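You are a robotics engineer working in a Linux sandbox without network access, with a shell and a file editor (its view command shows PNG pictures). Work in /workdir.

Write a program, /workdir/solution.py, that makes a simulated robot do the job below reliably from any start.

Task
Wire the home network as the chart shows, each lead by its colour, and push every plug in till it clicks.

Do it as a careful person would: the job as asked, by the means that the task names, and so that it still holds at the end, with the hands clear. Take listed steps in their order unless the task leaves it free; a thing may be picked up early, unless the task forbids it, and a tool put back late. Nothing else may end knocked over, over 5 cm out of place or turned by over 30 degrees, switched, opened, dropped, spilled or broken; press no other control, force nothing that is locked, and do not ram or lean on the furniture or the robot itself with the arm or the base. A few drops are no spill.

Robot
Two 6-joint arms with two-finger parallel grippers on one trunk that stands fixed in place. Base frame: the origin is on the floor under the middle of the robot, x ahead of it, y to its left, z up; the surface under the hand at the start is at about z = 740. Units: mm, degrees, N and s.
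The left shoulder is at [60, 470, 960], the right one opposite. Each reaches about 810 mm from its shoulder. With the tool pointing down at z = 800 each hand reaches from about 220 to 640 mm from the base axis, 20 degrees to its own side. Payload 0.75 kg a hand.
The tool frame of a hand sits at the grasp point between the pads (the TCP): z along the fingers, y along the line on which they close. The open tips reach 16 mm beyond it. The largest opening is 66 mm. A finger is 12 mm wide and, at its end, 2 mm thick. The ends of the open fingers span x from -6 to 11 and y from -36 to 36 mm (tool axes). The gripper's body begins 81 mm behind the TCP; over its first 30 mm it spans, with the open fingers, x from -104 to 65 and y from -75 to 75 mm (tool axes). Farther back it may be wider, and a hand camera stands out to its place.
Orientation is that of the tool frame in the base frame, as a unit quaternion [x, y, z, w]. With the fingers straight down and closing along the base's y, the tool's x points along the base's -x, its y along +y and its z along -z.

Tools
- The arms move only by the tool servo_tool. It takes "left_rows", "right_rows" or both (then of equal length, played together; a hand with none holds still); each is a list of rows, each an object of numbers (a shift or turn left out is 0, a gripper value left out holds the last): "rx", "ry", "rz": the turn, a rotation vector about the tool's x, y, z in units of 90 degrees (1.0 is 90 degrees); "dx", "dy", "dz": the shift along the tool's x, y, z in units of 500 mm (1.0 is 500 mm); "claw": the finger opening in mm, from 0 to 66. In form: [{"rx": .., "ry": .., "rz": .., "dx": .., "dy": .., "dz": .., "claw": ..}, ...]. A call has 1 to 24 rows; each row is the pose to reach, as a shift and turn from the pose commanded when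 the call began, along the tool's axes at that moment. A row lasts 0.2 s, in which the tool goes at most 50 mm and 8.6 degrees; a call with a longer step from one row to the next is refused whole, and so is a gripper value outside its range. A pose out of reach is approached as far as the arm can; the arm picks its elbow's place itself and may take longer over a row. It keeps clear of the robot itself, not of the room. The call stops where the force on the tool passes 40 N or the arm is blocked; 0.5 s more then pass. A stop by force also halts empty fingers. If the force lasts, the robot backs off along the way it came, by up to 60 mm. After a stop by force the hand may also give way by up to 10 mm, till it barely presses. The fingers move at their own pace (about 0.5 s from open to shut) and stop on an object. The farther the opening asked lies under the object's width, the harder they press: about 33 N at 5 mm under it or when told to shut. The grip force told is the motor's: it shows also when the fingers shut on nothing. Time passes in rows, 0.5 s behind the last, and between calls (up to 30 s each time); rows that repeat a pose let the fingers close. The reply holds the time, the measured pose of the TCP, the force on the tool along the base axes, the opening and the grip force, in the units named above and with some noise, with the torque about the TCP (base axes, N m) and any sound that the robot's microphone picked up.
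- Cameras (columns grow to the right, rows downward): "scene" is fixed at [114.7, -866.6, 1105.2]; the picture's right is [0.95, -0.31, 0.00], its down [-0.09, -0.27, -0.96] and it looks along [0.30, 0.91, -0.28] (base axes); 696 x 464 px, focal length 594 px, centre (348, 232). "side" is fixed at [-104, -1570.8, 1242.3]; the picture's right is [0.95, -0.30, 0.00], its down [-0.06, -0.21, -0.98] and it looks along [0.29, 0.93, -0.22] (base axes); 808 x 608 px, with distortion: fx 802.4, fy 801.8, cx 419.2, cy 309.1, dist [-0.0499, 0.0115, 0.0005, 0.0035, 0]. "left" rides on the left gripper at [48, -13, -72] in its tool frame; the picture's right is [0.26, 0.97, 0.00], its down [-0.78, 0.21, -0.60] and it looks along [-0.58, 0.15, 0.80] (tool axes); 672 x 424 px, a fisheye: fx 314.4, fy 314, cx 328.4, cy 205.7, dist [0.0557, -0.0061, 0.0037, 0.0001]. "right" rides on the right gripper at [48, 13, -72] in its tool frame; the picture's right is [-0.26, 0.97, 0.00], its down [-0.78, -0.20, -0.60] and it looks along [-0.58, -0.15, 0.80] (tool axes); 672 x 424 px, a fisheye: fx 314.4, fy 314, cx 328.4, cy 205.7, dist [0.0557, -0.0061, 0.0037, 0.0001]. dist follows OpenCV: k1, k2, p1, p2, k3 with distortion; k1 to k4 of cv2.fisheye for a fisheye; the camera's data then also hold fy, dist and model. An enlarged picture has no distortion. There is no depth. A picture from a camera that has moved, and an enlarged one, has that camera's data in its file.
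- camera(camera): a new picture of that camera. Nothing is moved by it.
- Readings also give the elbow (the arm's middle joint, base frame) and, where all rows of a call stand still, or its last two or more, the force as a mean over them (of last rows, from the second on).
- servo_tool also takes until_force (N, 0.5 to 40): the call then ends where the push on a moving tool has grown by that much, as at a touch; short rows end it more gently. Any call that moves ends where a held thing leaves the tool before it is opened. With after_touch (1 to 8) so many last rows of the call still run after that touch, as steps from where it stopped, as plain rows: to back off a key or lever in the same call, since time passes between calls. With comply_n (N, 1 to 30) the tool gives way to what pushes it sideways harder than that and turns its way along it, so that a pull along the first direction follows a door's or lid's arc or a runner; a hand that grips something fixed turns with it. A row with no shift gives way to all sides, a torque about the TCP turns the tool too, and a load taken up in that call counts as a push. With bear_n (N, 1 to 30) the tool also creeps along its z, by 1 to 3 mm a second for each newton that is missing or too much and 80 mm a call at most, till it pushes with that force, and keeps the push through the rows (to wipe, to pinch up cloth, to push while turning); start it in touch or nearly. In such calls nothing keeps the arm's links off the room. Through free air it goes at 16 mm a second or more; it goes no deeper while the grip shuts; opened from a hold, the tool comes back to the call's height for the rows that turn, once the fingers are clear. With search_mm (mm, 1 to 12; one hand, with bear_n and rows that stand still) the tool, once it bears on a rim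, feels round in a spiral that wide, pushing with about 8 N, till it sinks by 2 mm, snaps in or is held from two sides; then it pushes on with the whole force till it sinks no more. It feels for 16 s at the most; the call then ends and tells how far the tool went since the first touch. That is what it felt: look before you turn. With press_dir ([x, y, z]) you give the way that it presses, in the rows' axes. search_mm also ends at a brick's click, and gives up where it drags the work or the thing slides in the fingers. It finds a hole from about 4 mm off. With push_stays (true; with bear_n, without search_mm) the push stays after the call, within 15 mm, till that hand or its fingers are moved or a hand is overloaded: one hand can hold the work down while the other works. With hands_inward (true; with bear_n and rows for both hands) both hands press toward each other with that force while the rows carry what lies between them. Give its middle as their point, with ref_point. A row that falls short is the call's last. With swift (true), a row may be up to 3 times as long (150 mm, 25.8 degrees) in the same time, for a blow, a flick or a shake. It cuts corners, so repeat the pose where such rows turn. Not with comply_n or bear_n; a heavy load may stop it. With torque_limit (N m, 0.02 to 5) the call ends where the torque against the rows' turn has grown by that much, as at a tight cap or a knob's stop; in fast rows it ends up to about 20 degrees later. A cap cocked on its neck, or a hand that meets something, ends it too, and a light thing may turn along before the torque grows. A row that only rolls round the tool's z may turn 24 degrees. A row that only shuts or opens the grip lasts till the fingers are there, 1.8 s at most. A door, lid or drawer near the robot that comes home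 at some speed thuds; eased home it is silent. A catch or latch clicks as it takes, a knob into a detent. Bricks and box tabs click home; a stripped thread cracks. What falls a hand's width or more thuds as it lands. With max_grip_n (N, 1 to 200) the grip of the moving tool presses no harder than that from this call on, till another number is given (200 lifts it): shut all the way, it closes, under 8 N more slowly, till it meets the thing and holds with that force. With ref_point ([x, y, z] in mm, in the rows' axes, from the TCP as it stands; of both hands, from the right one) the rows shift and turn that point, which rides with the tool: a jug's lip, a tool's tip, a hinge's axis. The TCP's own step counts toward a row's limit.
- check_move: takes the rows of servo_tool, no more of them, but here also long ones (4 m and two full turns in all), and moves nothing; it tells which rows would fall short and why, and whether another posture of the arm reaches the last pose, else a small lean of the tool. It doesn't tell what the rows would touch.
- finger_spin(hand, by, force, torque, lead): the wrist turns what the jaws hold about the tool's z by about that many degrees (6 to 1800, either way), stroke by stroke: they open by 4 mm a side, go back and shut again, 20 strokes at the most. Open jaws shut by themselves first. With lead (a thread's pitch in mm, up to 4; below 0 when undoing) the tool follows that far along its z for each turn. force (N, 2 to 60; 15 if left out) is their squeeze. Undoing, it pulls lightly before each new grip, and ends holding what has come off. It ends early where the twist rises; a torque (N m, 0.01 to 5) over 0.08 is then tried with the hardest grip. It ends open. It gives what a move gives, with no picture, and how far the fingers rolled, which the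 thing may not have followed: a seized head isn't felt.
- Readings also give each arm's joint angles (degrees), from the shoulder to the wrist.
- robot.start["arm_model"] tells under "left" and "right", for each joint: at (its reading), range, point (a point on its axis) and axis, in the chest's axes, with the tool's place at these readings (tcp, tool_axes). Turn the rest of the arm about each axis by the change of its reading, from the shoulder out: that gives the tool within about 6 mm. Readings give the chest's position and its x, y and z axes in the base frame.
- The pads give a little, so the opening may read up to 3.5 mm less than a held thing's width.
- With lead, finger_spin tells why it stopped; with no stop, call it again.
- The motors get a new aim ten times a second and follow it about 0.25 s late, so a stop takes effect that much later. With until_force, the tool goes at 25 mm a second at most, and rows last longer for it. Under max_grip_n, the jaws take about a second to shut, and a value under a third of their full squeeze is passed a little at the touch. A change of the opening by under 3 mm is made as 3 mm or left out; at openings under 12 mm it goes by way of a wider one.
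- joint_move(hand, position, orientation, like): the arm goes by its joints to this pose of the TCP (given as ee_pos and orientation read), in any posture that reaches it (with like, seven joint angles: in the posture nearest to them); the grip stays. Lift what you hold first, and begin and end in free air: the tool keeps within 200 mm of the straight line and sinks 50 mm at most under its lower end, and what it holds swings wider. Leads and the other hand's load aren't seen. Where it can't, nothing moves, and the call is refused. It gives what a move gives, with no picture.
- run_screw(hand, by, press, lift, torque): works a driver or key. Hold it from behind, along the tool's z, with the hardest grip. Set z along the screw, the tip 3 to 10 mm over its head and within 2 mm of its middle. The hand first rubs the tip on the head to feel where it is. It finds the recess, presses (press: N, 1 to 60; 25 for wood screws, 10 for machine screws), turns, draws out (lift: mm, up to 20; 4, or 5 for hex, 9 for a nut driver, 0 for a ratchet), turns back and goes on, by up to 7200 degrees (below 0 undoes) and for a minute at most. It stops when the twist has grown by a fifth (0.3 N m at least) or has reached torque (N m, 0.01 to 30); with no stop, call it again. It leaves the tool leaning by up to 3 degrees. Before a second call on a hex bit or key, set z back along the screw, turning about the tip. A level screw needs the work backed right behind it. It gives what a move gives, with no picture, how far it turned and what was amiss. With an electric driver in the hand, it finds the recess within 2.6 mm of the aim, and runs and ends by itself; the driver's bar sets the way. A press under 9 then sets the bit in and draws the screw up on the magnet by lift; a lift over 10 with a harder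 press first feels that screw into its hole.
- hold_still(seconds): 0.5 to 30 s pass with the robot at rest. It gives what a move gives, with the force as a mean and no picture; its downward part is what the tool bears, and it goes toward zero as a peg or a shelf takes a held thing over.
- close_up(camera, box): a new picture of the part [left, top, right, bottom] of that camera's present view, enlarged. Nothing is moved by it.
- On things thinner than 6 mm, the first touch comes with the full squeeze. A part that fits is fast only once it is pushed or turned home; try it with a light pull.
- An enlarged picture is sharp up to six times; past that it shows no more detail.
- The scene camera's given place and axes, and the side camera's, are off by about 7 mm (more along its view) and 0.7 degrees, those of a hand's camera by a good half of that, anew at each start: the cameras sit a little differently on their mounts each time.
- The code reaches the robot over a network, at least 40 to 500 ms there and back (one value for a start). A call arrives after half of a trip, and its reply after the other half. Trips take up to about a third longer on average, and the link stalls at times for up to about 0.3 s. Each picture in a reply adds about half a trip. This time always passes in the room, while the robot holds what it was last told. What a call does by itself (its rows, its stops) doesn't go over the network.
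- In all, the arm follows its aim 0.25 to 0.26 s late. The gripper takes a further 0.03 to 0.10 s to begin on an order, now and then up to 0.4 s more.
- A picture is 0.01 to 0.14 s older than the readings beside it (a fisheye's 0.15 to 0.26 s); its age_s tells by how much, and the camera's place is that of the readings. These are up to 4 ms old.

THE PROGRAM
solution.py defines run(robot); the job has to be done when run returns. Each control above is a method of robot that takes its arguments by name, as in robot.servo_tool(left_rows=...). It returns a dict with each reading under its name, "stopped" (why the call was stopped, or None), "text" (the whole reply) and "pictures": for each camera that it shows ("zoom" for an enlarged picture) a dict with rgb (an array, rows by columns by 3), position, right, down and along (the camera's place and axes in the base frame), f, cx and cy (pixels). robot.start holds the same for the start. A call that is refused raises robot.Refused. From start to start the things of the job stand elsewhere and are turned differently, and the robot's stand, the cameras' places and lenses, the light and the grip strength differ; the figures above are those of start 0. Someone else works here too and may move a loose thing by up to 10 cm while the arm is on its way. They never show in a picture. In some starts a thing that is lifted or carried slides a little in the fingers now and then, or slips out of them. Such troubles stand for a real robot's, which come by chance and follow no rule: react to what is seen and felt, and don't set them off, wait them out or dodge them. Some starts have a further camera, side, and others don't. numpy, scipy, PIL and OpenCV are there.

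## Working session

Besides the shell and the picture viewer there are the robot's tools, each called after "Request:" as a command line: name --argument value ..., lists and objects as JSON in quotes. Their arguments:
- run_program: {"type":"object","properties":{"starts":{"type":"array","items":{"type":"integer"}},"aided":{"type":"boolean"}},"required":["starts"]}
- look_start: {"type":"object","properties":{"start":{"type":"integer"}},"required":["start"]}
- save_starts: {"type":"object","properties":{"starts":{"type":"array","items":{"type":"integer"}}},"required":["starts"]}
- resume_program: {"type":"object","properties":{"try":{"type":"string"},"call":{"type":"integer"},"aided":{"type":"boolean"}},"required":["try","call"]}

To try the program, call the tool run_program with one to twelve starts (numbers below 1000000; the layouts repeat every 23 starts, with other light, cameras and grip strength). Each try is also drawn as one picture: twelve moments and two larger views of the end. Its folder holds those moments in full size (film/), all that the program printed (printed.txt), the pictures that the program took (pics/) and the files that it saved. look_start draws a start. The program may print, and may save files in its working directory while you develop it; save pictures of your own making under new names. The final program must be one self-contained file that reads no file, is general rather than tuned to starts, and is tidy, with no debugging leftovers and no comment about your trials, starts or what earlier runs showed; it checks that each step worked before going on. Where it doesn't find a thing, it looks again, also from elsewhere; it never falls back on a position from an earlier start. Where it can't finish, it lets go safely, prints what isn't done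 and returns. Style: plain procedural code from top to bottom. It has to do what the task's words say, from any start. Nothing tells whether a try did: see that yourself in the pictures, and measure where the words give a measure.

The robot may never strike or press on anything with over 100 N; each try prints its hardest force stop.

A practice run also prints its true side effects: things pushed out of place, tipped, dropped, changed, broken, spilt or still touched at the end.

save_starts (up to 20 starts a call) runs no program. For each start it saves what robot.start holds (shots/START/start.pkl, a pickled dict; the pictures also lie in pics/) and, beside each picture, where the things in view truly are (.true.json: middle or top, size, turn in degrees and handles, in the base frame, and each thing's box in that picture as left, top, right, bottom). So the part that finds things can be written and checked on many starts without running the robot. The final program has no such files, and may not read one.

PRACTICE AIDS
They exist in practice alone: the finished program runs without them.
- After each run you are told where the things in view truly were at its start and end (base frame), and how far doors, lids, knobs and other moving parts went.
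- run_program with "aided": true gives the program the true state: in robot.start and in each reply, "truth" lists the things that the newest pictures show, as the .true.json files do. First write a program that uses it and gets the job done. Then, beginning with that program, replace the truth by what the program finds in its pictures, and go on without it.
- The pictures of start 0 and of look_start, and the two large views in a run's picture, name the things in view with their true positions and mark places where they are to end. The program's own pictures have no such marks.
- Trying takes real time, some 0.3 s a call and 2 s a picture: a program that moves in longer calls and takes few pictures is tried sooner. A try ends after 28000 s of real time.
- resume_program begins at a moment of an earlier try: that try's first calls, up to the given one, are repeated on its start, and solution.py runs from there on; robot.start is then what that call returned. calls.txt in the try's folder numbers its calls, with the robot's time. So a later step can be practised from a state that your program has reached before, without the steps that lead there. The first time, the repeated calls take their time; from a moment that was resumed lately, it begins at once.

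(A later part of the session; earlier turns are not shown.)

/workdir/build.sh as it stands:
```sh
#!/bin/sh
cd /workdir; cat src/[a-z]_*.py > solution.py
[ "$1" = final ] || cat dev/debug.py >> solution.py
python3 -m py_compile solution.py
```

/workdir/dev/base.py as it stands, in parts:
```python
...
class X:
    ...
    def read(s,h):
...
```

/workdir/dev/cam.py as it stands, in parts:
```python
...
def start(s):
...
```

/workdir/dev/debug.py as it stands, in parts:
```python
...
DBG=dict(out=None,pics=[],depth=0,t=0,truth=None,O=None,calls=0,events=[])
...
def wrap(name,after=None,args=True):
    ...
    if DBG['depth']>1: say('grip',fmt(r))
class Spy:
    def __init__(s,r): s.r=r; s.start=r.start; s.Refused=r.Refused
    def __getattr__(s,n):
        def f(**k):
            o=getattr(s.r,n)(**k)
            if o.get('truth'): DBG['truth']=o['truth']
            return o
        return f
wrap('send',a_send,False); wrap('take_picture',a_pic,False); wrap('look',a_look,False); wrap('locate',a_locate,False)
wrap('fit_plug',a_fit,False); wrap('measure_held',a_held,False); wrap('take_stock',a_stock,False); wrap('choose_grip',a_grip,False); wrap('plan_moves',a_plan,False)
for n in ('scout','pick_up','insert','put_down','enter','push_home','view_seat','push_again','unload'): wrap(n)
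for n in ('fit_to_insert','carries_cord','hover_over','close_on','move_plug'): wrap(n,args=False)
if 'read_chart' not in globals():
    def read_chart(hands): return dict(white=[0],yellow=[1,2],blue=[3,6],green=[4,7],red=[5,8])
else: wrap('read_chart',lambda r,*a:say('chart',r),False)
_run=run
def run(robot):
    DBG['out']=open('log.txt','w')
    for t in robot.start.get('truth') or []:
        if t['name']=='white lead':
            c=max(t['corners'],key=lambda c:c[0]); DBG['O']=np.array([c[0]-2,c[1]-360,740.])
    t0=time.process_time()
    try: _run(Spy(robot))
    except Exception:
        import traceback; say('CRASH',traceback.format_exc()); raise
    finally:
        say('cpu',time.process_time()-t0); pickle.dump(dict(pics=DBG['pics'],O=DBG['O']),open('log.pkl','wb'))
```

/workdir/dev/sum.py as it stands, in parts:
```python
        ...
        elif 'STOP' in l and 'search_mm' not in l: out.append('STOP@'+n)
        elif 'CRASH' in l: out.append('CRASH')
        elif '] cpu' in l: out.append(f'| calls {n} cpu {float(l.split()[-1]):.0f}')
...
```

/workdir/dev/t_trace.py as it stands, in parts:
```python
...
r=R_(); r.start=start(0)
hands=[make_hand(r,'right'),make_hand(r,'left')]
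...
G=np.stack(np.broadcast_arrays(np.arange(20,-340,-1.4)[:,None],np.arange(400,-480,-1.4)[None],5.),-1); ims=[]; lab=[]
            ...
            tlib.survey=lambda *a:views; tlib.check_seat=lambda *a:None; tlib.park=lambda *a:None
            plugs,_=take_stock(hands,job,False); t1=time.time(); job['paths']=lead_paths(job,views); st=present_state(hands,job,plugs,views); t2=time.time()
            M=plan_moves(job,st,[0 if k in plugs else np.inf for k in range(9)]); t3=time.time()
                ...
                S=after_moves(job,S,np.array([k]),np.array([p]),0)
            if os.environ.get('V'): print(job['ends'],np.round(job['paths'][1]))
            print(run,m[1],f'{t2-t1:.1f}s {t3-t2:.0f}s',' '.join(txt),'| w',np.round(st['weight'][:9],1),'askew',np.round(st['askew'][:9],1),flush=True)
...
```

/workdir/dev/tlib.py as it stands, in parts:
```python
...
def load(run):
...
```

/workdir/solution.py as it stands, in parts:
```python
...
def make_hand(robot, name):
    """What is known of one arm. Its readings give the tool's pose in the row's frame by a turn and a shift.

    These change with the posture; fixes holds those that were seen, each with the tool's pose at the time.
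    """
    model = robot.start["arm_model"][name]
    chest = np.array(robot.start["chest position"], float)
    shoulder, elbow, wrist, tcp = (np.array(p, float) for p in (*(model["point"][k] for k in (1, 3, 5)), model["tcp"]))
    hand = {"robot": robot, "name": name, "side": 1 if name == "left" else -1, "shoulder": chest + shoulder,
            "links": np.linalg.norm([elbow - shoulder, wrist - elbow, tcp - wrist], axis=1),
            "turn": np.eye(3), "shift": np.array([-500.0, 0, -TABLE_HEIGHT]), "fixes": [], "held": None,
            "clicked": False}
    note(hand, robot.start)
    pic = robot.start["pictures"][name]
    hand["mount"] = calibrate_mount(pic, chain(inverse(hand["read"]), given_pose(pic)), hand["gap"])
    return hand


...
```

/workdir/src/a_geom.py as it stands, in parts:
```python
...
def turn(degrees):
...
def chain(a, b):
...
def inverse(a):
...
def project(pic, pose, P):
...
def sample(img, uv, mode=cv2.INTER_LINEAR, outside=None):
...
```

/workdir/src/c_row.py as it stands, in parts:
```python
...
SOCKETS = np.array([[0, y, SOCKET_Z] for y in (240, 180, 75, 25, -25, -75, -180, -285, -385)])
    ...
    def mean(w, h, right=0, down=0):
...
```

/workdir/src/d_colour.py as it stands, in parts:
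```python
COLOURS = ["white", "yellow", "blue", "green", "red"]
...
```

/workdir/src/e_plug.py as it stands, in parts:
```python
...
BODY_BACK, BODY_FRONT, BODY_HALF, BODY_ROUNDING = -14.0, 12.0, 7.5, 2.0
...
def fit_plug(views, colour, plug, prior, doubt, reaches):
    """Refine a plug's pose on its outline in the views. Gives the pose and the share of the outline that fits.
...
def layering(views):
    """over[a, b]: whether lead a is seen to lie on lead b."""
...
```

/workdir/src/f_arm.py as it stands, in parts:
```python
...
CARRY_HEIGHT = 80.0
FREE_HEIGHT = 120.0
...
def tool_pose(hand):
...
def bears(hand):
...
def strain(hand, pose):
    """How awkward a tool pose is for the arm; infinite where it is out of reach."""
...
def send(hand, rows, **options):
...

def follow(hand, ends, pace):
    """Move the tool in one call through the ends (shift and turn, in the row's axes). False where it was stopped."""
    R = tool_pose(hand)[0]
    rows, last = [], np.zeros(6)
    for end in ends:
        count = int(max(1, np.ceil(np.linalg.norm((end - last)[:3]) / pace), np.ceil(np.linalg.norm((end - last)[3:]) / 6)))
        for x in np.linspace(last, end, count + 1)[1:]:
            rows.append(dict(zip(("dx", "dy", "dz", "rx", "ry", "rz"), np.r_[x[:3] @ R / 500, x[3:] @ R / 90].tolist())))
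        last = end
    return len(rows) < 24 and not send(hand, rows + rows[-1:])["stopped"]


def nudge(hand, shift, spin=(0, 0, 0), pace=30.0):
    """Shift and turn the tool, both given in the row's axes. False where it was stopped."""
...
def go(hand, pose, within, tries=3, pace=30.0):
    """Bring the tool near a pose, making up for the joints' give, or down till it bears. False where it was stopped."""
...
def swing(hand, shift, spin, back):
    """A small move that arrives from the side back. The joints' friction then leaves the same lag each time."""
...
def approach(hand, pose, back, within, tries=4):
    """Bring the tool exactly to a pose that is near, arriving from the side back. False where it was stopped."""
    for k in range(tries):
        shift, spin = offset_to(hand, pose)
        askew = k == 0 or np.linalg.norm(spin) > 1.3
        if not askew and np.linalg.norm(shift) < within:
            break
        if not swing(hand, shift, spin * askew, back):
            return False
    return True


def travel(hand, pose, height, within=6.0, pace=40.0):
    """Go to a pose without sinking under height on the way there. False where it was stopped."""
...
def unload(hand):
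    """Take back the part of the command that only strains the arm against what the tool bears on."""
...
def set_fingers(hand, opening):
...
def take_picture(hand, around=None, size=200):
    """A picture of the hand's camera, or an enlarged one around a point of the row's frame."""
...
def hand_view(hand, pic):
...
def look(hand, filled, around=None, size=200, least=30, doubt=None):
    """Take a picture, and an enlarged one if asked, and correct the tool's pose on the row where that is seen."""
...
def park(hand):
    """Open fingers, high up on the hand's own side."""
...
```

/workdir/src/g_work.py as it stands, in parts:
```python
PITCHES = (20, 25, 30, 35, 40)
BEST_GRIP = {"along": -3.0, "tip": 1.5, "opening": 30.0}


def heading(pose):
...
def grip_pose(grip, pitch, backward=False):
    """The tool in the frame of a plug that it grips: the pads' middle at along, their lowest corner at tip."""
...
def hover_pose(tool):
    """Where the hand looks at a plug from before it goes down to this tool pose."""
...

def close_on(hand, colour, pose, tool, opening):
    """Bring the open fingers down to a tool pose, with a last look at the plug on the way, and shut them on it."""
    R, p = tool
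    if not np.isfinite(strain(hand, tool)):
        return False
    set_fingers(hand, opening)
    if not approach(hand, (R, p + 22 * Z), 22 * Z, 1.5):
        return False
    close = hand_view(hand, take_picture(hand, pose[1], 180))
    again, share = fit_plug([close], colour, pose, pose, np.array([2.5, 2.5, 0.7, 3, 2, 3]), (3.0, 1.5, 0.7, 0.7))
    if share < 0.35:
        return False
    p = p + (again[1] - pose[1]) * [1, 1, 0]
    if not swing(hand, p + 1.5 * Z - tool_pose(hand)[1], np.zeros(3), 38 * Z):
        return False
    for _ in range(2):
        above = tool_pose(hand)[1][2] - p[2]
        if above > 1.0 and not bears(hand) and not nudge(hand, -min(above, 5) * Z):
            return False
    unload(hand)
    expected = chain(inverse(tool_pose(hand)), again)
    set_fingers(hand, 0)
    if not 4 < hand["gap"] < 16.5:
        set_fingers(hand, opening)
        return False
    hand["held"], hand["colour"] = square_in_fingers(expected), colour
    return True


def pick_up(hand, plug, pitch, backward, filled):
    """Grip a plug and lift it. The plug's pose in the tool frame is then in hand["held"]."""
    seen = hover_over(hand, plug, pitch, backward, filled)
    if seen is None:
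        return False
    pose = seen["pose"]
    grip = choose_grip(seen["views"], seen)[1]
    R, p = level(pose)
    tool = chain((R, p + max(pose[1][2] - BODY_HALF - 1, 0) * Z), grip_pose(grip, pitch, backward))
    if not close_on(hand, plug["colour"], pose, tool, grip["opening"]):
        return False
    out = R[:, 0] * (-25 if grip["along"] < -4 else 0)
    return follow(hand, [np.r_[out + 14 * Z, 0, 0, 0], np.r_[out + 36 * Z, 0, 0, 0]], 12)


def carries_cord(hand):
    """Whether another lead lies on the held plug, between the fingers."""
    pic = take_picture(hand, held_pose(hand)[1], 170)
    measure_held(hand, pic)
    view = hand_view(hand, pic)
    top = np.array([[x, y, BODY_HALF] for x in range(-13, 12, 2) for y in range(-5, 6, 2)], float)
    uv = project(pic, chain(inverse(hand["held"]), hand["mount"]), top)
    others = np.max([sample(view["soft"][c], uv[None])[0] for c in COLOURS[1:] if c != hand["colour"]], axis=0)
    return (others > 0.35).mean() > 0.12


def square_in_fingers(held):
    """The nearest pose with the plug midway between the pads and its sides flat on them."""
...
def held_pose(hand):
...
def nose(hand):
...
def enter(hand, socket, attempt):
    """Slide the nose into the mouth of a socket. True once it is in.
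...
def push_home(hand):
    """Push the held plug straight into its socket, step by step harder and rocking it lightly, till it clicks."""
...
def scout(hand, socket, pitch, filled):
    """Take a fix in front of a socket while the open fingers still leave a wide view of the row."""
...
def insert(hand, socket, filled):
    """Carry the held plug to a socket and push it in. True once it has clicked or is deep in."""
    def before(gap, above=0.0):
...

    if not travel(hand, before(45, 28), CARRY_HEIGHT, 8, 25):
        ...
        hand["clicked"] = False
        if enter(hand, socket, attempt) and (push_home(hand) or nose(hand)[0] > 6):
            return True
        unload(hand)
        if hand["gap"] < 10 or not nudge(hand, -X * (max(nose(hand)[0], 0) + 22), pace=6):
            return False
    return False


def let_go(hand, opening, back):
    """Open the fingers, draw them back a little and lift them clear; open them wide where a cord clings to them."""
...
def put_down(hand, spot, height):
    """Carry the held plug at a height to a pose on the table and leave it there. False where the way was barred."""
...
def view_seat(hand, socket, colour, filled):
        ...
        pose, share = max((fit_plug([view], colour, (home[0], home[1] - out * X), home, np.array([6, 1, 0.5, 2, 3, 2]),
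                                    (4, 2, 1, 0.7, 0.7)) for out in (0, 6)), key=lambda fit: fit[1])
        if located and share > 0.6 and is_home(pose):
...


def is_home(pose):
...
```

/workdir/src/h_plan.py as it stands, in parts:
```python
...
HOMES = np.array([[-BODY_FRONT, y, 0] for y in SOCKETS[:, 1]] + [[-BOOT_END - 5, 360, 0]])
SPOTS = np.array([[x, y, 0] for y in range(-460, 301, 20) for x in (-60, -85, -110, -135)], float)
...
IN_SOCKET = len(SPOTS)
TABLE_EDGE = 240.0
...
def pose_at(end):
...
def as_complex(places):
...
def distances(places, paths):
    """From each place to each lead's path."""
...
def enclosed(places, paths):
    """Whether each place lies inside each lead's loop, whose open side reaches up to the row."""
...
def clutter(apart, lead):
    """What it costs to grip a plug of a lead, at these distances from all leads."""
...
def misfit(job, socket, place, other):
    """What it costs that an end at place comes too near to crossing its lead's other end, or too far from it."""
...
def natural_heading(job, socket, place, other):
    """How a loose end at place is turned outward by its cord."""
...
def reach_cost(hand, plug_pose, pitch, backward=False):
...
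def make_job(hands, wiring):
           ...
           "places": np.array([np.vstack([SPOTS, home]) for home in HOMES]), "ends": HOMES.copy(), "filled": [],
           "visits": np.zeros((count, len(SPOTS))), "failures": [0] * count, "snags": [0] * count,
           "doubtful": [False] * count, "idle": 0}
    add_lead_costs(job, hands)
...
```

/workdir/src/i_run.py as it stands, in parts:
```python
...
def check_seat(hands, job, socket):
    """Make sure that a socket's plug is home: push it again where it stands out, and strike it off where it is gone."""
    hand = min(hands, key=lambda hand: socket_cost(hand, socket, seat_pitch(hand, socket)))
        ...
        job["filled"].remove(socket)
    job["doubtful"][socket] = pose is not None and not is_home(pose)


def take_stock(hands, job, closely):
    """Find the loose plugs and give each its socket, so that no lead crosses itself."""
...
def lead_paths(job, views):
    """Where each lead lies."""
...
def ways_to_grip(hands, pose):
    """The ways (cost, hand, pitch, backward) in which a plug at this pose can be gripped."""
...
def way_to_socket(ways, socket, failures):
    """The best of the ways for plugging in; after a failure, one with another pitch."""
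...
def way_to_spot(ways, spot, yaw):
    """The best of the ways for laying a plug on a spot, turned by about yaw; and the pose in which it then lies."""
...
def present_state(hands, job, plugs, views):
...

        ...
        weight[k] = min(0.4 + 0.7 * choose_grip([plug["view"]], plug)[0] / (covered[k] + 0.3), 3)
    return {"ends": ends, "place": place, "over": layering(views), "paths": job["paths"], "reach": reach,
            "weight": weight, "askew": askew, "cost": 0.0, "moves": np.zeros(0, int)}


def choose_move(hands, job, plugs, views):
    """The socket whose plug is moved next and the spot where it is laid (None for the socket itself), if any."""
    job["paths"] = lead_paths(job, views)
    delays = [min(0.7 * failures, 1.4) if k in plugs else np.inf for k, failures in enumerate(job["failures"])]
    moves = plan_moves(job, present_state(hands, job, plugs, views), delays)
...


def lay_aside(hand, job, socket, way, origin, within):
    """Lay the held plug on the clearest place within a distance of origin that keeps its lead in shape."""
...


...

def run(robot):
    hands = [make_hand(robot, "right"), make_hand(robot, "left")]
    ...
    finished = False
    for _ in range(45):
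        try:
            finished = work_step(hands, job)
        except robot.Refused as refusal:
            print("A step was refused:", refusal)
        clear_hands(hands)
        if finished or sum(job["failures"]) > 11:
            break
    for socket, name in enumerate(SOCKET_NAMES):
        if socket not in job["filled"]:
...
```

```bash
cd /workdir; python3 - <<'E'
p='src/f_arm.py'; s=open(p).read()
s=s.replace('def follow(hand, ends, pace):','def follow(hand, ends, pace, **options):')
s=s.replace('not send(hand, rows + rows[-1:])["stopped"]','not send(hand, rows + rows[-1:], **options)["stopped"]')
s=s.replace('''        if not swing(hand, shift, spin * askew, back):
            return False''','''        if not swing(hand, shift, spin * askew, back) or np.linalg.norm(hand["force"]) > 16:
            return False''')
s=s.replace('''arriving from the side back. False where it was stopped."""
    for k in range(tries):''','''arriving from the side back. False where it met something."""
    for k in range(tries):''')
open(p,'w').write(s)

p='src/g_work.py'; s=open(p).read()
old=s[s.index('def close_on'):s.index('def pick_up')]
new='''def sink(hand, place):
    """Lower the tool straight down to a place, or till it bears. False where it was stopped."""
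    if not swing(hand, place + 1.5 * Z - tool_pose(hand)[1], np.zeros(3), 38 * Z):
        return False
    for _ in range(2):
        above = tool_pose(hand)[1][2] - place[2]
        if above > 1.0 and not bears(hand) and not nudge(hand, -min(above, 5) * Z):
            return False
    unload(hand)
    return True


def close_on(hand, colour, pose, tool, opening):
    """Bring the open fingers down to a tool pose, with a last look at the plug on the way, and shut them on it."""
    R, p = tool
    if not np.isfinite(strain(hand, tool)):
        return False
    set_fingers(hand, opening)
    if not approach(hand, (R, p + 22 * Z), 22 * Z, 1.5):
        return False
    close = hand_view(hand, take_picture(hand, pose[1], 180))
    again, share = fit_plug([close], colour, pose, pose, np.array([2.5, 2.5, 0.7, 3, 2, 3]), (3.0, 1.5, 0.7, 0.7))
    if share < 0.35 or not sink(hand, p + (again[1] - pose[1]) * [1, 1, 0]):
        return False
    expected = chain(inverse(tool_pose(hand)), again)
    set_fingers(hand, 0)
    if not 5.5 < hand["gap"] < 21:
        set_fingers(hand, opening)
        return False
    hand["held"], hand["colour"] = square_in_fingers(expected), colour
    return True


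def pull_cord(hand, colour, pose, pitch, backward, pull, filled):
    """Grip the cord that runs along the table under a pose, draw it by pull and let it go. True where it was held."""
    grip = grip_pose(CORD_GRIP, pitch, backward)
    if not travel(hand, hover_pose(chain(pose, grip)), FREE_HEIGHT, 7):
        return False
    view = hand_view(hand, look(hand, filled)[0][0])
    y = np.arange(-25.0, 26)
    across = np.stack(np.broadcast_arrays(np.arange(-6.0, 7, 2)[:, None], y, 3 - BODY_HALF), -1)
    shown = sample(view["soft"][colour], project(view["pic"], chain(inverse(pose), view["camera"]), across)) > 0.3
    merit = gaussian_filter1d(shown.mean(0), 2) - abs(y) / 150
    R, p = chain(pose, (grip[0], grip[1] + y[merit.argmax()] * Y))
    set_fingers(hand, CORD_GRIP["opening"])
    if merit.max() < 0.2 or not (approach(hand, (R, p + 22 * Z), 22 * Z, 2.5) and sink(hand, p)):
        return False
    set_fingers(hand, 0)
    held = 1 < hand["gap"] < 7
    if held:
        follow(hand, [np.r_[0.2 * pull + 10 * Z, 0, 0, 0], np.r_[pull + 12 * Z, 0, 0, 0]], 5, until_force=12)
    let_go(hand, CORD_GRIP["opening"], np.zeros(3))
    return held


'''
s=s.replace(old,new)
s=s.replace('''BEST_GRIP = {"along": -3.0, "tip": 1.5, "opening": 30.0}
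''','''BEST_GRIP = {"along": -3.0, "tip": 1.5, "opening": 30.0}
CORD_GRIP = {"along": 0.0, "tip": -0.5, "opening": 24.0}
''')
s=s.replace('''    """Whether another lead lies on the held plug, between the fingers."""''','''    """Whether another lead is caught between the fingers, beside the held plug or on it."""''')
s=s.replace('    return (others > 0.35).mean() > 0.12\n','    return hand["gap"] > 14.8 or (others > 0.35).mean() > 0.12\n')
s=s.replace('''        if enter(hand, socket, attempt) and (push_home(hand) or nose(hand)[0] > 6):
            return True
        unload(hand)
        if hand["gap"] < 10 or not nudge(hand, -X * (max(nose(hand)[0], 0) + 22), pace=6):
            return False
''','''        entered = enter(hand, socket, attempt)
        if entered and (push_home(hand) or nose(hand)[0] > 6):
            return True
        unload(hand)
        if hand["gap"] < 10 or not nudge(hand, -X * (max(nose(hand)[0], 0) + 22), pace=6):
            return entered
''')
s=s.replace("True once it has clicked or is deep in.","True once it has clicked, or else sticks in the socket.")
s=s.replace("for out in (0, 6))","for out in (0, 4, 8))")
open(p,'w').write(s)

p='src/h_plan.py'; s=open(p).read()
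s=s.replace('''"failures": [0] * count, "snags": [0] * count,
           "doubtful": [False] * count, "idle": 0}''','''"failures": [0] * count, "misses": [0] * count,
           "snags": [0] * count, "drags": [0] * count, "doubtful": [False] * count}''')
open(p,'w').write(s)

p='src/i_run.py'; s=open(p).read()
s=s.replace('"over": layering(views), "paths"','"over": job["over"], "paths"')
s=s.replace('''    job["paths"] = lead_paths(job, views)
''','''    job["paths"], job["over"] = lead_paths(job, views), layering(views)
''')
old=s[s.index('def lay_aside'):s.index('def run(robot)')]
new='''def cord_run(job, socket):
    """A lead's path from one of its plugs on, the length along it, and up to what length other leads lie on it."""
    lead = job["lead"][socket]
    path = job["paths"][lead][::1 if socket < job["mate"][socket] else -1]
    run = np.r_[0, np.cumsum(abs(np.diff(path)))]
    under = ((distances(path, job["paths"]) < 14) & job["over"][:, lead]).any(1)
    return path, run, run[under & (run < 220)].max(initial=0)


def trapped_plug(job, socket, spot):
    """The socket of a plug that has to be drawn out by its cord before this move, if any."""
    end, mate, target = job["ends"][socket], job["mate"][socket], HOMES[socket] if spot is None else spot
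    overhung = end[0] > -50 and any(abs(end[1] - SOCKETS[k, 1]) < 26 for k in job["filled"])
    inside = enclosed(as_complex(np.array([end, target])), job["paths"])
    hooks = (job["over"][:, job["lead"][socket]] & (inside[0] != inside[1])).any()
    circling = job["visits"][socket].min() > 0.7
    if circling and mate < len(SOCKETS) and mate not in job["filled"] and cord_run(job, mate)[2] > cord_run(job, socket)[2]:
        return mate if job["drags"][mate] < 3 else None
    caught = overhung or (hooks or circling) and cord_run(job, socket)[2] > 0
    return socket if job["misses"][socket] > 1 or caught and job["drags"][socket] < 3 else None


def drag_back(hands, job, socket):
    """Draw a plug out by its cord, from where it can't be gripped or from under other leads."""
    (path, run, buried), lead, options = cord_run(job, socket), job["lead"][socket], []
    job["drags"][socket] += 1
    job["misses"][socket] = 0
    for k in np.flatnonzero((run > 45) & (run < 300)):
        ahead = np.angle(path[k - 1] - path[k + 1], deg=True)
        pose = pose_at([path[k].real, path[k].imag, ahead])
        for off in (0, -35, 35):
            pull = turn(Z * (ahead + off)) @ X * -65
            crowded = clutter(distances(path[k] + np.array([0, as_complex(pull)]), job["paths"]), lead) @ [2, 0.5]
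            base = crowded + abs(off) / 70 + run[k] / 80 + 6 * (run[k] < buried + 20)
            if path[k].real + hands[0]["shift"][0] * -1 > TABLE_EDGE + 12:
                options += [(base + cost + reach_cost(hand, (pose[0], pose[1] + pull), *grip), hand, pose, *grip, pull)
                            for cost, hand, *grip in ways_to_grip(hands, pose)]
    cost, hand, *how = min(options, key=lambda option: option[0], default=(np.inf, None))
    return np.isfinite(cost) and pull_cord(hand, COLOURS[lead], *how, job["filled"])


def lay_aside(hand, job, socket, way, origin, within):
    """Lay the held plug on the clearest place within a distance of origin that keeps its lead in shape.

    It stays on its side of the leads that lie on its own, and out of the loop of one that it touches.
    """
    offsets = np.array([[a, b, 0] for a in (-1, -0.5, 0, 0.5, 1) for b in (-1, -0.5, 0, 0.5, 1)])
    places, lead = np.r_[origin[:2], 0] + within * offsets, job["lead"][socket]
    places[:, 0] = np.minimum(places[:, 0], SPOTS[:, 0].max())
    costs = clutter(distances(as_complex(places), job["paths"]), lead) + np.linalg.norm(offsets, axis=1) / 3
    costs += misfit(job, socket, places, job["ends"][job["mate"][socket]]) / 4
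    costs += [min(reach_cost(hand, pose_at([*place[:2], origin[2]]), *way[2:]), 20) for place in places]
    lay = as_complex(job["ends"][socket, None])
    touched = (distances(lay, job["paths"]) < 16) & (np.arange(len(COLOURS)) != lead)
    wrong = enclosed(as_complex(places), job["paths"]) != enclosed(lay, job["paths"]) & ~touched
    costs += 2.5 * (wrong & (touched | job["over"][:, lead])).sum(1)
    put_down(hand, pose_at([*places[costs.argmin(), :2], origin[2]]), min(tool_pose(hand)[1][2], CARRY_HEIGHT))


def move_plug(hands, job, plug, socket, spot):
    """Take a plug to its socket, or to a spot on the table. True where it got there."""
    ways, origin = ways_to_grip(hands, plug["pose"]), job["ends"][socket].copy()
    if spot is None:
        way = way_to_socket(ways, socket, job["failures"][socket])
    else:
        way, pose = way_to_spot(ways, spot, 0.7 * natural_heading(job, socket, spot, job["ends"][job["mate"][socket]]))
        job["visits"][socket] += 0.2 + np.exp(-(abs(as_complex(SPOTS - spot)) / 40) ** 2)
    cost, hand, pitch, backward = way
    job["misses"][socket] += 1
    if not np.isfinite(cost):
        return False
    if spot is None:
        scout(hand, socket, pitch, job["filled"])
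    if not pick_up(hand, plug, pitch, backward, job["filled"]):
        return False
    if carries_cord(hand) and job["snags"][socket] < 4:
        job["snags"][socket] += 1
        lay_aside(hand, job, socket, way, origin, 45)
        return False
    job["misses"][socket] = 0
    if spot is not None:
        done = put_down(hand, pose, CARRY_HEIGHT)
        job["ends"][socket] = spot if done else origin
    else:
        done = insert(hand, socket, job["filled"])
        if done:
            job["filled"].append(socket)
            let_go(hand, 32, -18 * X)
            return hand["clicked"] or check_seat(hands, job, socket)
        if np.linalg.norm(held_pose(hand)[1] - SOCKETS[socket]) < 95:
            origin = HOMES[socket] - 70 * X
    if not done and hand["gap"] > 3:
        lay_aside(hand, job, socket, way, origin, 30)
    return done


def clear_hands(hands):
    """Lower and release whatever is still held, and park both hands."""
    for hand in hands:
        if hand["held"] is not None and hand["gap"] > 3:
            place = held_pose(hand)[1]
            if nudge(hand, X * min(0, SPOTS[:, 0].max() - place[0]), pace=10):
                nudge(hand, Z * (BODY_HALF + 5 - place[2]), pace=10)
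        if hand["held"] is not None or hand["gap"] < 18:
            let_go(hand, 28, np.zeros(3))
        park(hand)


def work_step(hands, job):
    """Look, then move one plug; or, once all are in, check them. True when nothing is left to do."""
    empty = [socket for socket in range(len(SOCKETS)) if socket not in job["filled"]]
    if not empty:
        return all([check_seat(hands, job, socket) for socket in range(len(SOCKETS))])
    plugs, views = take_stock(hands, job, False)
    if sum(plug["score"] + plug["share"] > 1.3 for plug in plugs.values()) + len(job["filled"]) < len(SOCKETS):
        plugs, views = take_stock(hands, job, True)
    move = choose_move(hands, job, plugs, views)
    if move is None:
        socket = min(empty, key=lambda socket: job["drags"][socket])
        job["filled"].append(socket)
        job["failures"][socket] += 2
        if not check_seat(hands, job, socket):
            clear_hands(hands)
            drag_back(hands, job, socket)
    elif trapped_plug(job, *move) is not None:
        drag_back(hands, job, trapped_plug(job, *move))
    elif not move_plug(hands, job, plugs[move[0]], *move):
        job["failures"][move[0]] += 1
    return False


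'''
s=s.replace(old,new)
s=s.replace('''    """Make sure that a socket's plug is home: push it again where it stands out, and strike it off where it is gone."""''','''    """Make sure that a socket's plug is home: push it again where it stands out. False where it is gone."""''')
s=s.replace('''    job["doubtful"][socket] = pose is not None and not is_home(pose)
''','''    job["doubtful"][socket] = pose is not None and not is_home(pose)
    return pose is not None
''')
s=s.replace('''    for _ in range(45):
        try:
            finished = work_step(hands, job)
        except robot.Refused as refusal:
            print("A step was refused:", refusal)
        clear_hands(hands)
        if finished or sum(job["failures"]) > 11:
            break
''','''    for _ in range(50):
        try:
            clear_hands(hands)
            finished = work_step(hands, job)
        except robot.Refused as refusal:
            print("A step was refused:", refusal)
        if finished or sum(job["failures"]) > 14:
            break
    clear_hands(hands)
''')
s=s.replace('path[k].real + hands[0]["shift"][0] * -1 > TABLE_EDGE + 12','path[k].real - hands[0]["shift"][0] > TABLE_EDGE + 12')
open(p,'w').write(s)

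p='dev/debug.py'; s=open(p).read()
s=s.replace("'push_again','unload'): wrap(n)","'push_again','unload','drag_back','pull_cord'): wrap(n)")
open(p,'w').write(s)
p='dev/sum.py'; s=open(p).read()
s=s.replace("        elif 'CRASH' in l","        elif '< drag_back' in l: out.append('DRAG'+l.split()[-1][0]+'@'+n)\n        elif 'CRASH' in l")
open(p,'w').write(s)
p='dev/t_trace.py'; s=open(p).read()
s=s.replace("job['paths']=lead_paths(job,views);","job['paths']=lead_paths(job,views); job['over']=layering(views);")
s=s.replace("            if os.environ.get('V')","""            if len(M):
                tp=trapped_plug(job,M[0][0],None if M[0][1]==IN_SOCKET else SPOTS[M[0][1]]); print('trapped',tp,[round(cord_run(job,k)[2]) for k in range(9)])
                tlib.pull_cord=lambda h,c,pose,*a:print('pull',h['name'],c,pose[1],round(heading(pose)),a[:3])
                if os.environ.get('D'): tp=int(os.environ['D'])
                if tp is not None: drag_back(hands,job,tp); job['drags'][tp]=0
            if os.environ.get('V')""")
open(p,'w').write(s)
E
time python3 dev/t_trace.py 017_start9:432 017_start5:668,706,745,866 017_start8:196,733,941 2>&1 | tail -40; grep -o "\[[0-9]*\] plan .*<T[^|]*" runs/017_start[78]/log.txt | cut -c1-100
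```

```text
trapped 3 [0, 0, 0, 169, 0, 172, 0, 0, 0]
pull right blue [-201.68 -141.27    7.5 ] 108 (20, False, array([ 19.66, -61.95,  -0.  ]))
017_start9 432 1.3s 2s bB(-110,0)[3.8] gB! yA! wB! gA! bB! | w [0.4 1.  0.4 1.6 0.4 1.  1.  0.4 1. ] askew [ 0.1  0.   0.  20.   0.3  0.   0.   0.   0. ]
trapped None [0, 0, 0, 0, 0, 132, 0, 52, 0]
017_start5 668 1.2s 0s gB(-135,220)[3.2] gA(-85,-40)<T6.5>[3.6] gB(-110,120) gA(-110,-100) gB! gA! | w [1.  1.  1.  1.  1.7 1.  1.  1.2 1. ] askew [ 0.   0.   0.   0.  20.   0.   0.   1.1  0. ]
trapped 7 [0, 0, 0, 0, 0, 132, 0, 77, 0]
pull left green [-243.9   117.75    7.5 ] -19 (20, False, array([-61.57,  20.83,  -0.  ]))
017_start5 706 1.3s 0s gA(-85,-40)<T7.7> gB(-135,20)<T2.9>[4.4] gA(-60,-220) gB! gA! | w [1.  1.  1.  1.  1.9 1.  1.  0.4 1. ] askew [ 0.  0.  0.  0. 20.  0.  0. 20.  0.]
trapped 4 [0, 219, 197, 126, 0, 132, 0, 118, 0]
pull left green [-122.78  206.44    7.5 ] -3 (20, False, array([-64.92,   3.17,  -0.  ]))
017_start5 745 1.3s 0s gB(-135,200) gB(-110,80) gA(-135,-180)<T6.5> gB! gA! | w [1.  1.  1.  1.  0.5 1.  1.  0.4 1. ] askew [ 0.   0.   0.   0.  20.   0.   0.   1.5  0. ]
trapped None [0, 0, 184, 124, 0, 129, 0, 118, 0]
017_start5 866 1.2s 0s gA(-85,-40) gB(-110,80) gA(-110,-100) gB! gA! | w [1.  1.  1.  1.  0.4 1.  1.  0.4 1. ] askew [ 0.   0.   0.   0.  20.   0.   0.   1.5  0. ]
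runs/017_start7/log.txt:[137] plan yA(-60,-80) rB(-60,-140) rA! yB(-60,140) yA! bB(-85,-20)<T1.7>[1.
runs/017_start7/log.txt:[210] plan yA(-60,-60) yB(-60,140) rA! yA! bB(-85,-20) bA! bB! gA(-60,-80) g
runs/017_start7/log.txt:[246] plan rA! yB(-60,140) yA! bB(-85,-20) bA! bB! gA(-60,-80) gB!<T2.9> gA!
runs/017_start7/log.txt:[302] plan yB(-60,140) yA! bB(-85,-20) rB! bA! bB! gA(-110,-80) gB!<T2.9> gA
runs/017_start7/log.txt:[338] plan yA! bB(-85,-20) rB! bA! bB! gA(-110,-80) gB!<T2.9> wB! gA! yB! 
runs/017_start7/log.txt:[599] plan wB! rB(-60,-140) bA! bB! gA(-85,-80)[3.3] gB!<T2.9> gA! rB! yB! 
runs/017_start7/log.txt:[689] plan rB(-60,-140) bA! bB! gA(-85,-80)[3.2] gB!<T2.9> gA! rB! yB! 
runs/017_start7/log.txt:[752] plan gA(-60,-80)[3.2] rB(-60,-140) bA! bB! gB!<T2.9> gA! rB! yB! 
runs/017_start7/log.txt:[903] plan bB! rB! bA! gA(-110,-80)<T7.7>[1.4] yB(-85,120) gB!<T2.9> yB! gA!
runs/017_start7/log.txt:[993] plan bA! rB! gA(-110,-80)<T7.7>[1.5] gB!<T2.9>[3.2] yB! gA! 
runs/017_start7/log.txt:[1083] plan rB! gA(-110,-80)<T7.7>[1.5] gB!<T2.9>[3.1] gA! yB! 
runs/017_start7/log.txt:[1153] plan rB! gA(-110,-80)<T7.7>[1.3] gB!<T2.9>[3.1] gA! yB! 
runs/017_start7/log.txt:[1220] plan gA(-110,-80)<T7.7>[1.3] rB(-60,-120) gB!<T2.9>[3.1] gA! rB! yB! 
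runs/017_start7/log.txt:[1292] plan gB!<T2.9> rB! gA! yB! 
runs/017_start8/log.txt:[181] plan yA(-110,-120)<T8.2> gA(-110,40) yB(-85,140) yA(-60,80) rA(-110,-1
runs/017_start8/log.txt:[217] plan gB(-85,200) yB(-85,140) gB(-85,40) yA!<T2.9> yB! bB(-110,-120) rA
runs/017_start8/log.txt:[294] plan rA(-110,-140) gA(-85,60)[2.2] yA(-110,-40)<T2.9> yB! yA! bA(-110,
runs/017_start8/log.txt:[366] plan bB(-110,-80) rA(-60,-280) yA(-110,-120) bA! rA! yB(-85,140) gB(-8
runs/017_start8/log.txt:[437] plan rA(-60,-240) yA(-110,-120) bA! rA! bB(-60,-120) yB(-85,140) yA!<T
runs/017_start8/log.txt:[474] plan rA(-85,-260) yA(-110,-120) bA! rA! yB(-85,140) gB(-85,40) yA!<T4.
runs/017_start8/log.txt:[548] plan yA(-110,-120) bA! rA! bB(-60,-120)[1.3] yB(-85,140) yA!<T2.2>[3.0
runs/017_start8/log.txt:[587] plan bA! rA! yB(-85,140) yA!<T1.7> bB! gA(-110,-80) gB! gA! yB! 
runs/017_start8/log.txt:[697] plan yB(-85,100) yA(-110,-40)<T7.7>[4.8] yB(-85,140) yA! yB! bB(-110,-
runs/017_start8/log.txt:[734] plan yA(-110,-40)<T7.7>[4.7] yB(-85,140) yA! yB! bB(-110,-60) bB! gB(-
runs/017_start8/log.txt:[765] plan yB(-85,140) yA!<T7.7> bB![3.6] gA(-110,-80) gB! yB! gA! 
runs/017_start8/log.txt:[838] plan bB![1.7] yA!<T7.7> gA(-110,-80) gB! gA! yB! 
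runs/017_start8/log.txt:[936] plan yA!<T7.7> gA(-110,-80) gB! yB! gA! 
real	0m55.852s
user	0m55.345s
sys	0m1.293s
```

```bash
cd /workdir; python3 - <<'E'
p='src/i_run.py'; s=open(p).read()
old=s[s.index('def cord_run'):s.index('def lay_aside')]
new='''def cord_run(job, socket):
    """A lead's path from one of its plugs on, and the length along it."""
    path = job["paths"][job["lead"][socket]][::1 if socket < job["mate"][socket] else -1]
    return path, np.r_[0, np.cumsum(abs(np.diff(path)))]


def trapped_plug(job, socket, spot):
    """Whether a plug has to be drawn out before this move: its socket, and up to what length its cord is held down."""
    ends, over, lead, mate = job["ends"], job["over"], job["lead"][socket], job["mate"][socket]
    places = np.array([ends[socket], HOMES[socket] if spot is None else spot, ends[mate]])
    here, there, other = enclosed(as_complex(places), job["paths"])
    wound = over[:, lead] & over[lead] & (here == other)
    for end, above in ((socket, wound | over[:, lead] & (here != there)), (mate, wound)):
        path, run = cord_run(job, end)
        under = ((distances(path, job["paths"]) < 14) & above).any(1) & (run < 220)
        if under.any() and end not in job["filled"] + [len(SOCKETS)] and job["drags"][end] < 3:
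            return end, run[under].max()
    overhung = ends[socket, 0] > -38 and any(abs(ends[socket, 1] - SOCKETS[k, 1]) < 32 for k in job["filled"])
    return (socket, 0) if job["misses"][socket] > 1 or overhung and job["drags"][socket] < 3 else None


def drag_back(hands, job, socket, buried):
    """Draw a plug out by its cord, gripping that beyond the length that lies buried."""
    (path, run), lead, options = cord_run(job, socket), job["lead"][socket], []
    job["drags"][socket] += 1
    job["misses"][socket] = 0
    for k in np.flatnonzero((run > 45) & (run < 300) & (path.real > TABLE_EDGE + 12 + hands[0]["shift"][0])):
        ahead = np.angle(path[k - 1] - path[k + 1], deg=True)
        pose = pose_at([path[k].real, path[k].imag, ahead])
        ways = ways_to_grip(hands, pose)
        for off in (0, -35, 35):
            pull = -65 * turn(Z * (ahead + off))[:, 0]
            crowded = clutter(distances(path[k] + np.array([0, as_complex(pull)]), job["paths"]), lead) @ [2, 0.5]
            dislike = crowded + abs(off) / 70 + run[k] / 60 + 6 * (run[k] < buried + 20)
            options += [(dislike + cost + reach_cost(hand, (pose[0], pose[1] + pull), *grip), hand, pose, *grip, pull)
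                        for cost, hand, *grip in ways]
    cost, hand, *how = min(options, key=lambda option: option[0], default=(np.inf, None))
    return np.isfinite(cost) and pull_cord(hand, COLOURS[lead], *how, job["filled"])


'''
s=s.replace(old,new)
s=s.replace('''            drag_back(hands, job, socket)
    elif trapped_plug(job, *move) is not None:
        drag_back(hands, job, trapped_plug(job, *move))
''','''            drag_back(hands, job, socket, 0)
    elif trapped_plug(job, *move):
        drag_back(hands, job, *trapped_plug(job, *move))
''')
open(p,'w').write(s)
p='dev/t_trace.py'; s=open(p).read()
s=s.replace("print('trapped',tp,[round(cord_run(job,k)[2]) for k in range(9)])","print('trapped',tp)").replace("tp=int(os.environ['D'])","tp=(int(os.environ['D']),0)").replace("drag_back(hands,job,tp); job['drags'][tp]=0","drag_back(hands,job,*tp); job['drags'][tp[0]]=0")
open(p,'w').write(s)

import pickle
st=pickle.load(open('shots/0/start.pkl','rb'))
p='dev/debug.py'; s=open(p).read()
s=s.replace('''    def __init__(s,r): s.r=r; s.start=r.start; s.Refused=r.Refused
''','''    def __init__(s,r):
        s.r=r; s.start=r.start; s.Refused=r.Refused
        if 'arm_model' not in r.start:
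            a=r.camera(camera='left'); b=r.camera(camera='right'); s.start={**r.start,**a,**b,'arm_model':ARM,'chest position':[0,0,960]}
            s.start['pictures']={**a['pictures'],**b['pictures']}; s.start['truth']=(a.get('truth') or [])+(b.get('truth') or [])
            DBG['O']=np.array(RESUME['O'],float); G=globals(); mj,lk=make_job,look
            def job(*a):
                j=mj(*a); j['filled']=list(RESUME['filled']); return j
            G['make_job']=job; G['look']=lambda h,f,*a,**k:lk(h,f or list(RESUME['filled']),*a,**{**k,**({'least':70} if k.get('least',0)>100 else {})})
            G['read_chart']=lambda h:dict(white=[0],yellow=[1,2],blue=[3,6],green=[4,7],red=[5,8])
            ws=work_step; n=[0]
            def step(*a):
                n[0]+=1; return n[0]>RESUME['steps'] or ws(*a)
            G['work_step']=step
''')
s=s.replace("class Spy:","ARM="+repr({h:{k:st['arm_model'][h][k] for k in('point','tcp')} for h in('left','right')})+"\nclass Spy:")
s=s.replace("    for t in robot.start.get('truth') or []:\n","    for t in robot.start.get('truth') or [] if 'arm_model' in robot.start else []:\n")
open(p,'w').write(s)
E
cat > dev/resume.sh <<'E'
#!/bin/sh
# usage: resume.sh RUN CALL STEPS
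cd /workdir; ./build.sh
python3 - $1 $2 $3 >> solution.py <<'P'
import sys,re,pickle
run,call,steps=sys.argv[1],int(sys.argv[2]),int(sys.argv[3])
for l in open(f'runs/{run}/log.txt'):
    m=re.search(r'\[(\d+)\] stock \w+ filled (\[.*?\])',l)
    if m and int(m[1])<=call: f=m[2]
print(f"RESUME=dict(O={pickle.load(open(f'runs/{run}/log.pkl','rb'))['O'].tolist()},filled={f},steps={steps})")
P
tail -1 solution.py
E
chmod +x dev/resume.sh
python3 dev/t_trace.py 017_start9:432 017_start5:668,706,745,866 017_start8:181,734,936 017_start7:903,1220 2>&1 | tail -40; dev/resume.sh 017_start5 745 9; sed -n '744,747p' runs/017_start5/calls.txt | cut -c1-150
```

```text
trapped (np.int64(3), 0)
pull right blue [-79.55 -68.16   7.5 ] 3 (20, False, array([-55.06,  34.54,  -0.  ]))
017_start9 432 1.3s 2s bB(-110,0)[3.8] gB! yA! wB! gA! bB! | w [0.4 1.  0.4 1.6 0.4 1.  1.  0.4 1. ] askew [ 0.1  0.   0.  20.   0.3  0.   0.   0.   0. ]
trapped None
017_start5 668 1.2s 0s gB(-135,220)[3.2] gA(-85,-40)<T6.5>[3.6] gB(-110,120) gA(-110,-100) gB! gA! | w [1.  1.  1.  1.  1.7 1.  1.  1.2 1. ] askew [ 0.   0.   0.   0.  20.   0.   0.   1.1  0. ]
trapped (np.int64(7), np.float32(77.38916))
pull left green [-243.9   117.75    7.5 ] -19 (20, False, array([-61.57,  20.83,  -0.  ]))
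017_start5 706 1.1s 0s gA(-85,-40)<T7.7> gB(-135,20)<T2.9>[4.4] gA(-60,-220) gB! gA! | w [1.  1.  1.  1.  1.9 1.  1.  0.4 1. ] askew [ 0.  0.  0.  0. 20.  0.  0. 20.  0.]
trapped (np.int64(7), np.float32(118.3506))
pull left green [-223.46  123.54    7.5 ] -71 (10, False, array([-21.2 ,  61.44,  -0.  ]))
017_start5 745 1.2s 0s gB(-135,200) gB(-110,80) gA(-135,-180)<T6.5> gB! gA! | w [1.  1.  1.  1.  0.5 1.  1.  0.4 1. ] askew [ 0.   0.   0.   0.  20.   0.   0.   1.5  0. ]
trapped (np.int64(7), np.float32(117.723274))
pull left green [-226.33   77.78    7.5 ] -23 (20, False, array([-60.,  25.,  -0.]))
017_start5 866 1.2s 0s gA(-85,-40) gB(-110,80) gA(-110,-100) gB! gA! | w [1.  1.  1.  1.  0.4 1.  1.  0.4 1. ] askew [ 0.   0.   0.   0.  20.   0.   0.   1.5  0. ]
trapped None
017_start8 181 1.4s 9s gA(-110,40)[2.0] yA(-110,-120)<T7.7> yB(-85,140) yA(-60,80) yB! bA(-85,-280) yA(-60,120) bB(-110,-20) bA(-110,-120) rA! bA![2.1] gA(-60,-120) bB! gB! yA! gA! | w [1.  0.4 0.4 0.5 0.4 1.  0.4 1.  1.3] askew [ 0.   0.  20.  20.   0.2  0.   0.1 20.   0. ]
trapped (np.int64(2), np.float32(47.57962))
pull left yellow [-212.91  -70.43    7.5 ] -72 (10, False, array([-19.98,  61.85,  -0.  ]))
017_start8 734 1.3s 3s yA(-110,-40)<T7.7>[4.7] yB(-85,140) yA! gB(-135,160) bB(-110,-40) bB! gA(-110,-80) gB(-85,-20) gA! gB! yB! | w [1.  0.4 2.7 2.1 0.4 1.  1.  0.4 1. ] askew [ 0.   0.   0.2  0.2  0.   0.   0.  20.   0. ]
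trapped None
017_start8 936 1.3s 1s gB(-135,160) yA!<T7.7>[3.3] gA(-60,-120) gB! gA! yB! | w [1.  0.4 1.9 1.  0.4 1.  1.  0.4 1. ] askew [ 0.  0.  0.  0.  0.  0.  0. 20.  0.]
trapped None
017_start7 903 1.4s 12s bB! | w [1.  0.4 1.  0.4 1.3 1.  0.4 1.2 1. ] askew [ 0.   0.1  0.   0.   0.1  0.   0.  20.   0. ]
trapped (np.int64(7), np.float32(96.759766))
pull left green [-207.7   182.73    7.5 ] -178 (20, False, array([52.07, 38.91, -0.  ]))
017_start7 1220 1.3s 1s gA(-85,-80)<T7.7> yB(-85,120) gB!<T2.9> yB! gA! rB! | w [1.  0.4 1.  1.  1.2 1.  1.  1.2 1. ] askew [ 0.   0.1  0.   0.   0.1  0.   0.  20.   0. ]
RESUME=dict(O=[525.0, -15.0, 740.0],filled=[0, 5, 6, 1, 2, 3, 8],steps=9)
744 1188.2 s servo_tool
745 1188.2 s camera
746 1199.3 s servo_tool
747 1200.5 s servo_tool
```

View /workdir/viz/a.png

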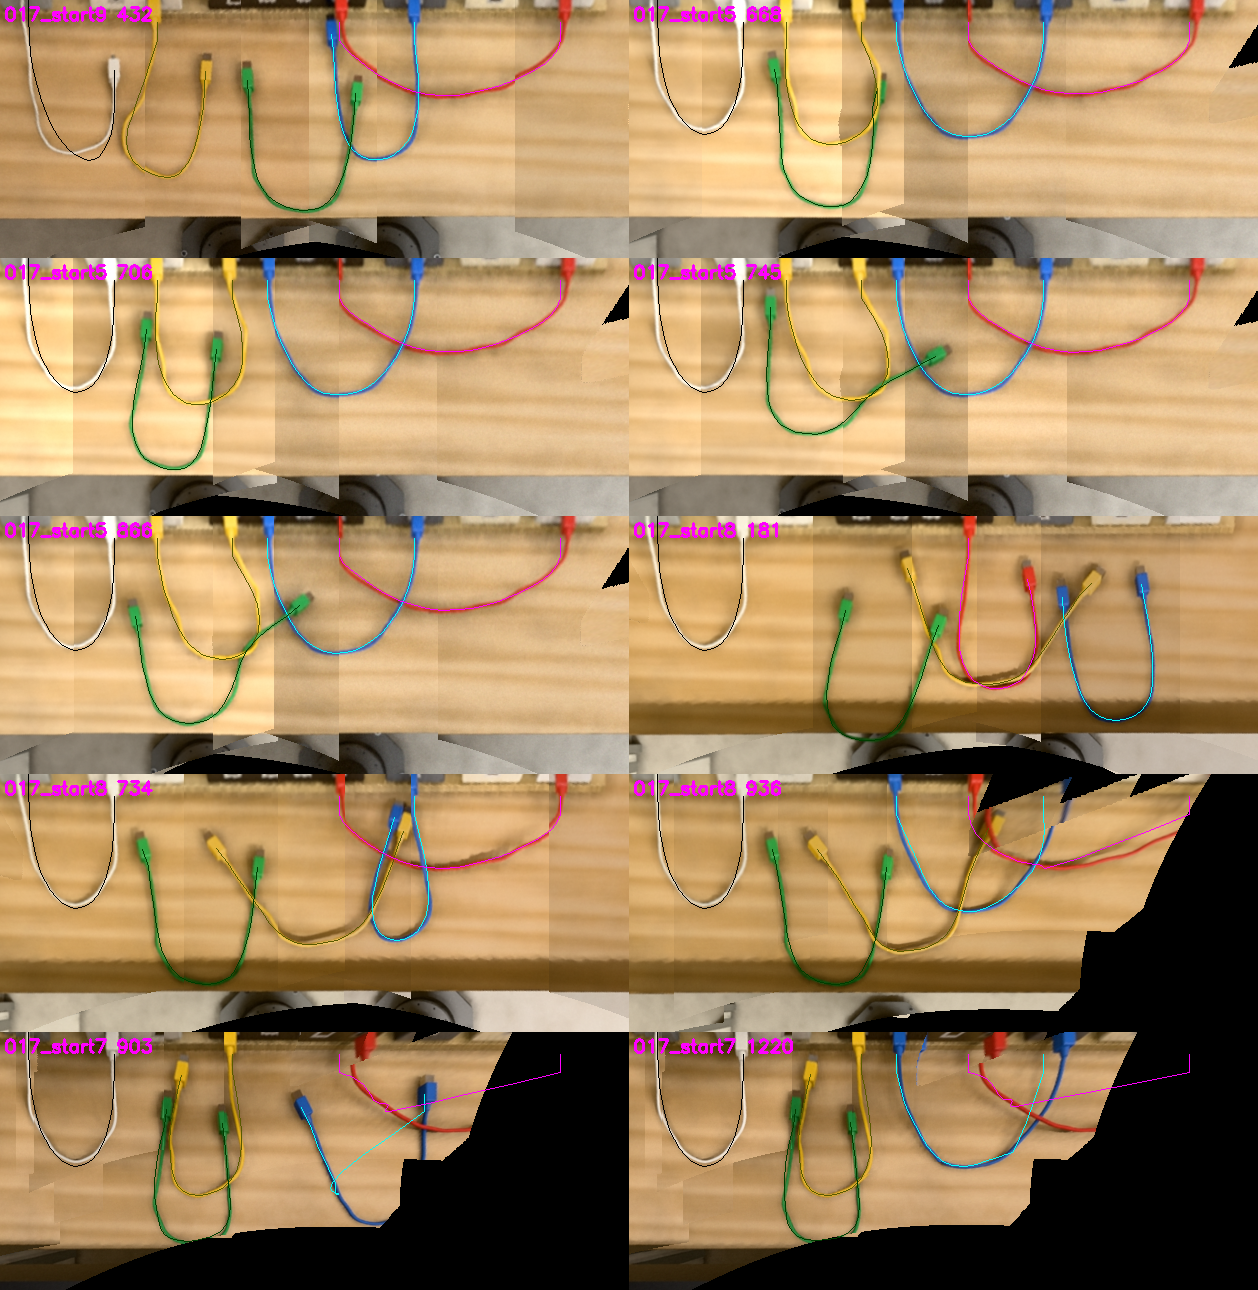

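```bash
cd /workdir; python3 - <<'E'
p='src/i_run.py'; s=open(p).read()
old=s[s.index('def drag_back'):s.index('def lay_aside')]
new='''def drag_back(hands, job, socket, buried):
    """Draw a plug out by its cord, gripping that beyond the length that lies buried. True where it was drawn."""
    (path, run), lead, options = cord_run(job, socket), job["lead"][socket], []
    job["drags"][socket] += 1
    job["misses"][socket] = 0
    on_table = path.real > TABLE_EDGE + 10 + hands[0]["shift"][0]
    for k in np.flatnonzero((run > max(45, buried + 15)) & (run < buried + 130) & on_table):
        ahead = np.angle(path[k - 1] - path[k + 1], deg=True)
        pose = pose_at([path[k].real, path[k].imag, ahead])
        ways = ways_to_grip(hands, pose)
        for off in (0, -35, 35, -60, 60):
            pull = -65 * turn(Z * (ahead + off))[:, 0]
            crowded = clutter(distances(path[k] + np.array([0, as_complex(pull)]), job["paths"]), lead) @ [2, 0.5]
            dislike = crowded + abs(off) / 60 + run[k] / 60 + (1 + pull[0] / 65)
            options += [(dislike + cost + reach_cost(hand, (pose[0], pose[1] + pull), *grip), hand, pose, *grip, pull)
                        for cost, hand, *grip in ways if pull[0] < 0]
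    cost, hand, *how = min(options, key=lambda option: option[0], default=(np.inf, None))
    return np.isfinite(cost) and pull_cord(hand, COLOURS[lead], *how, job["filled"])


'''
s=s.replace(old,new)
open(p,'w').write(s)
E
dev/resume.sh 017_start5 745 10
```

```text
RESUME=dict(O=[525.0, -15.0, 740.0],filled=[0, 5, 6, 1, 2, 3, 8],steps=10)
```

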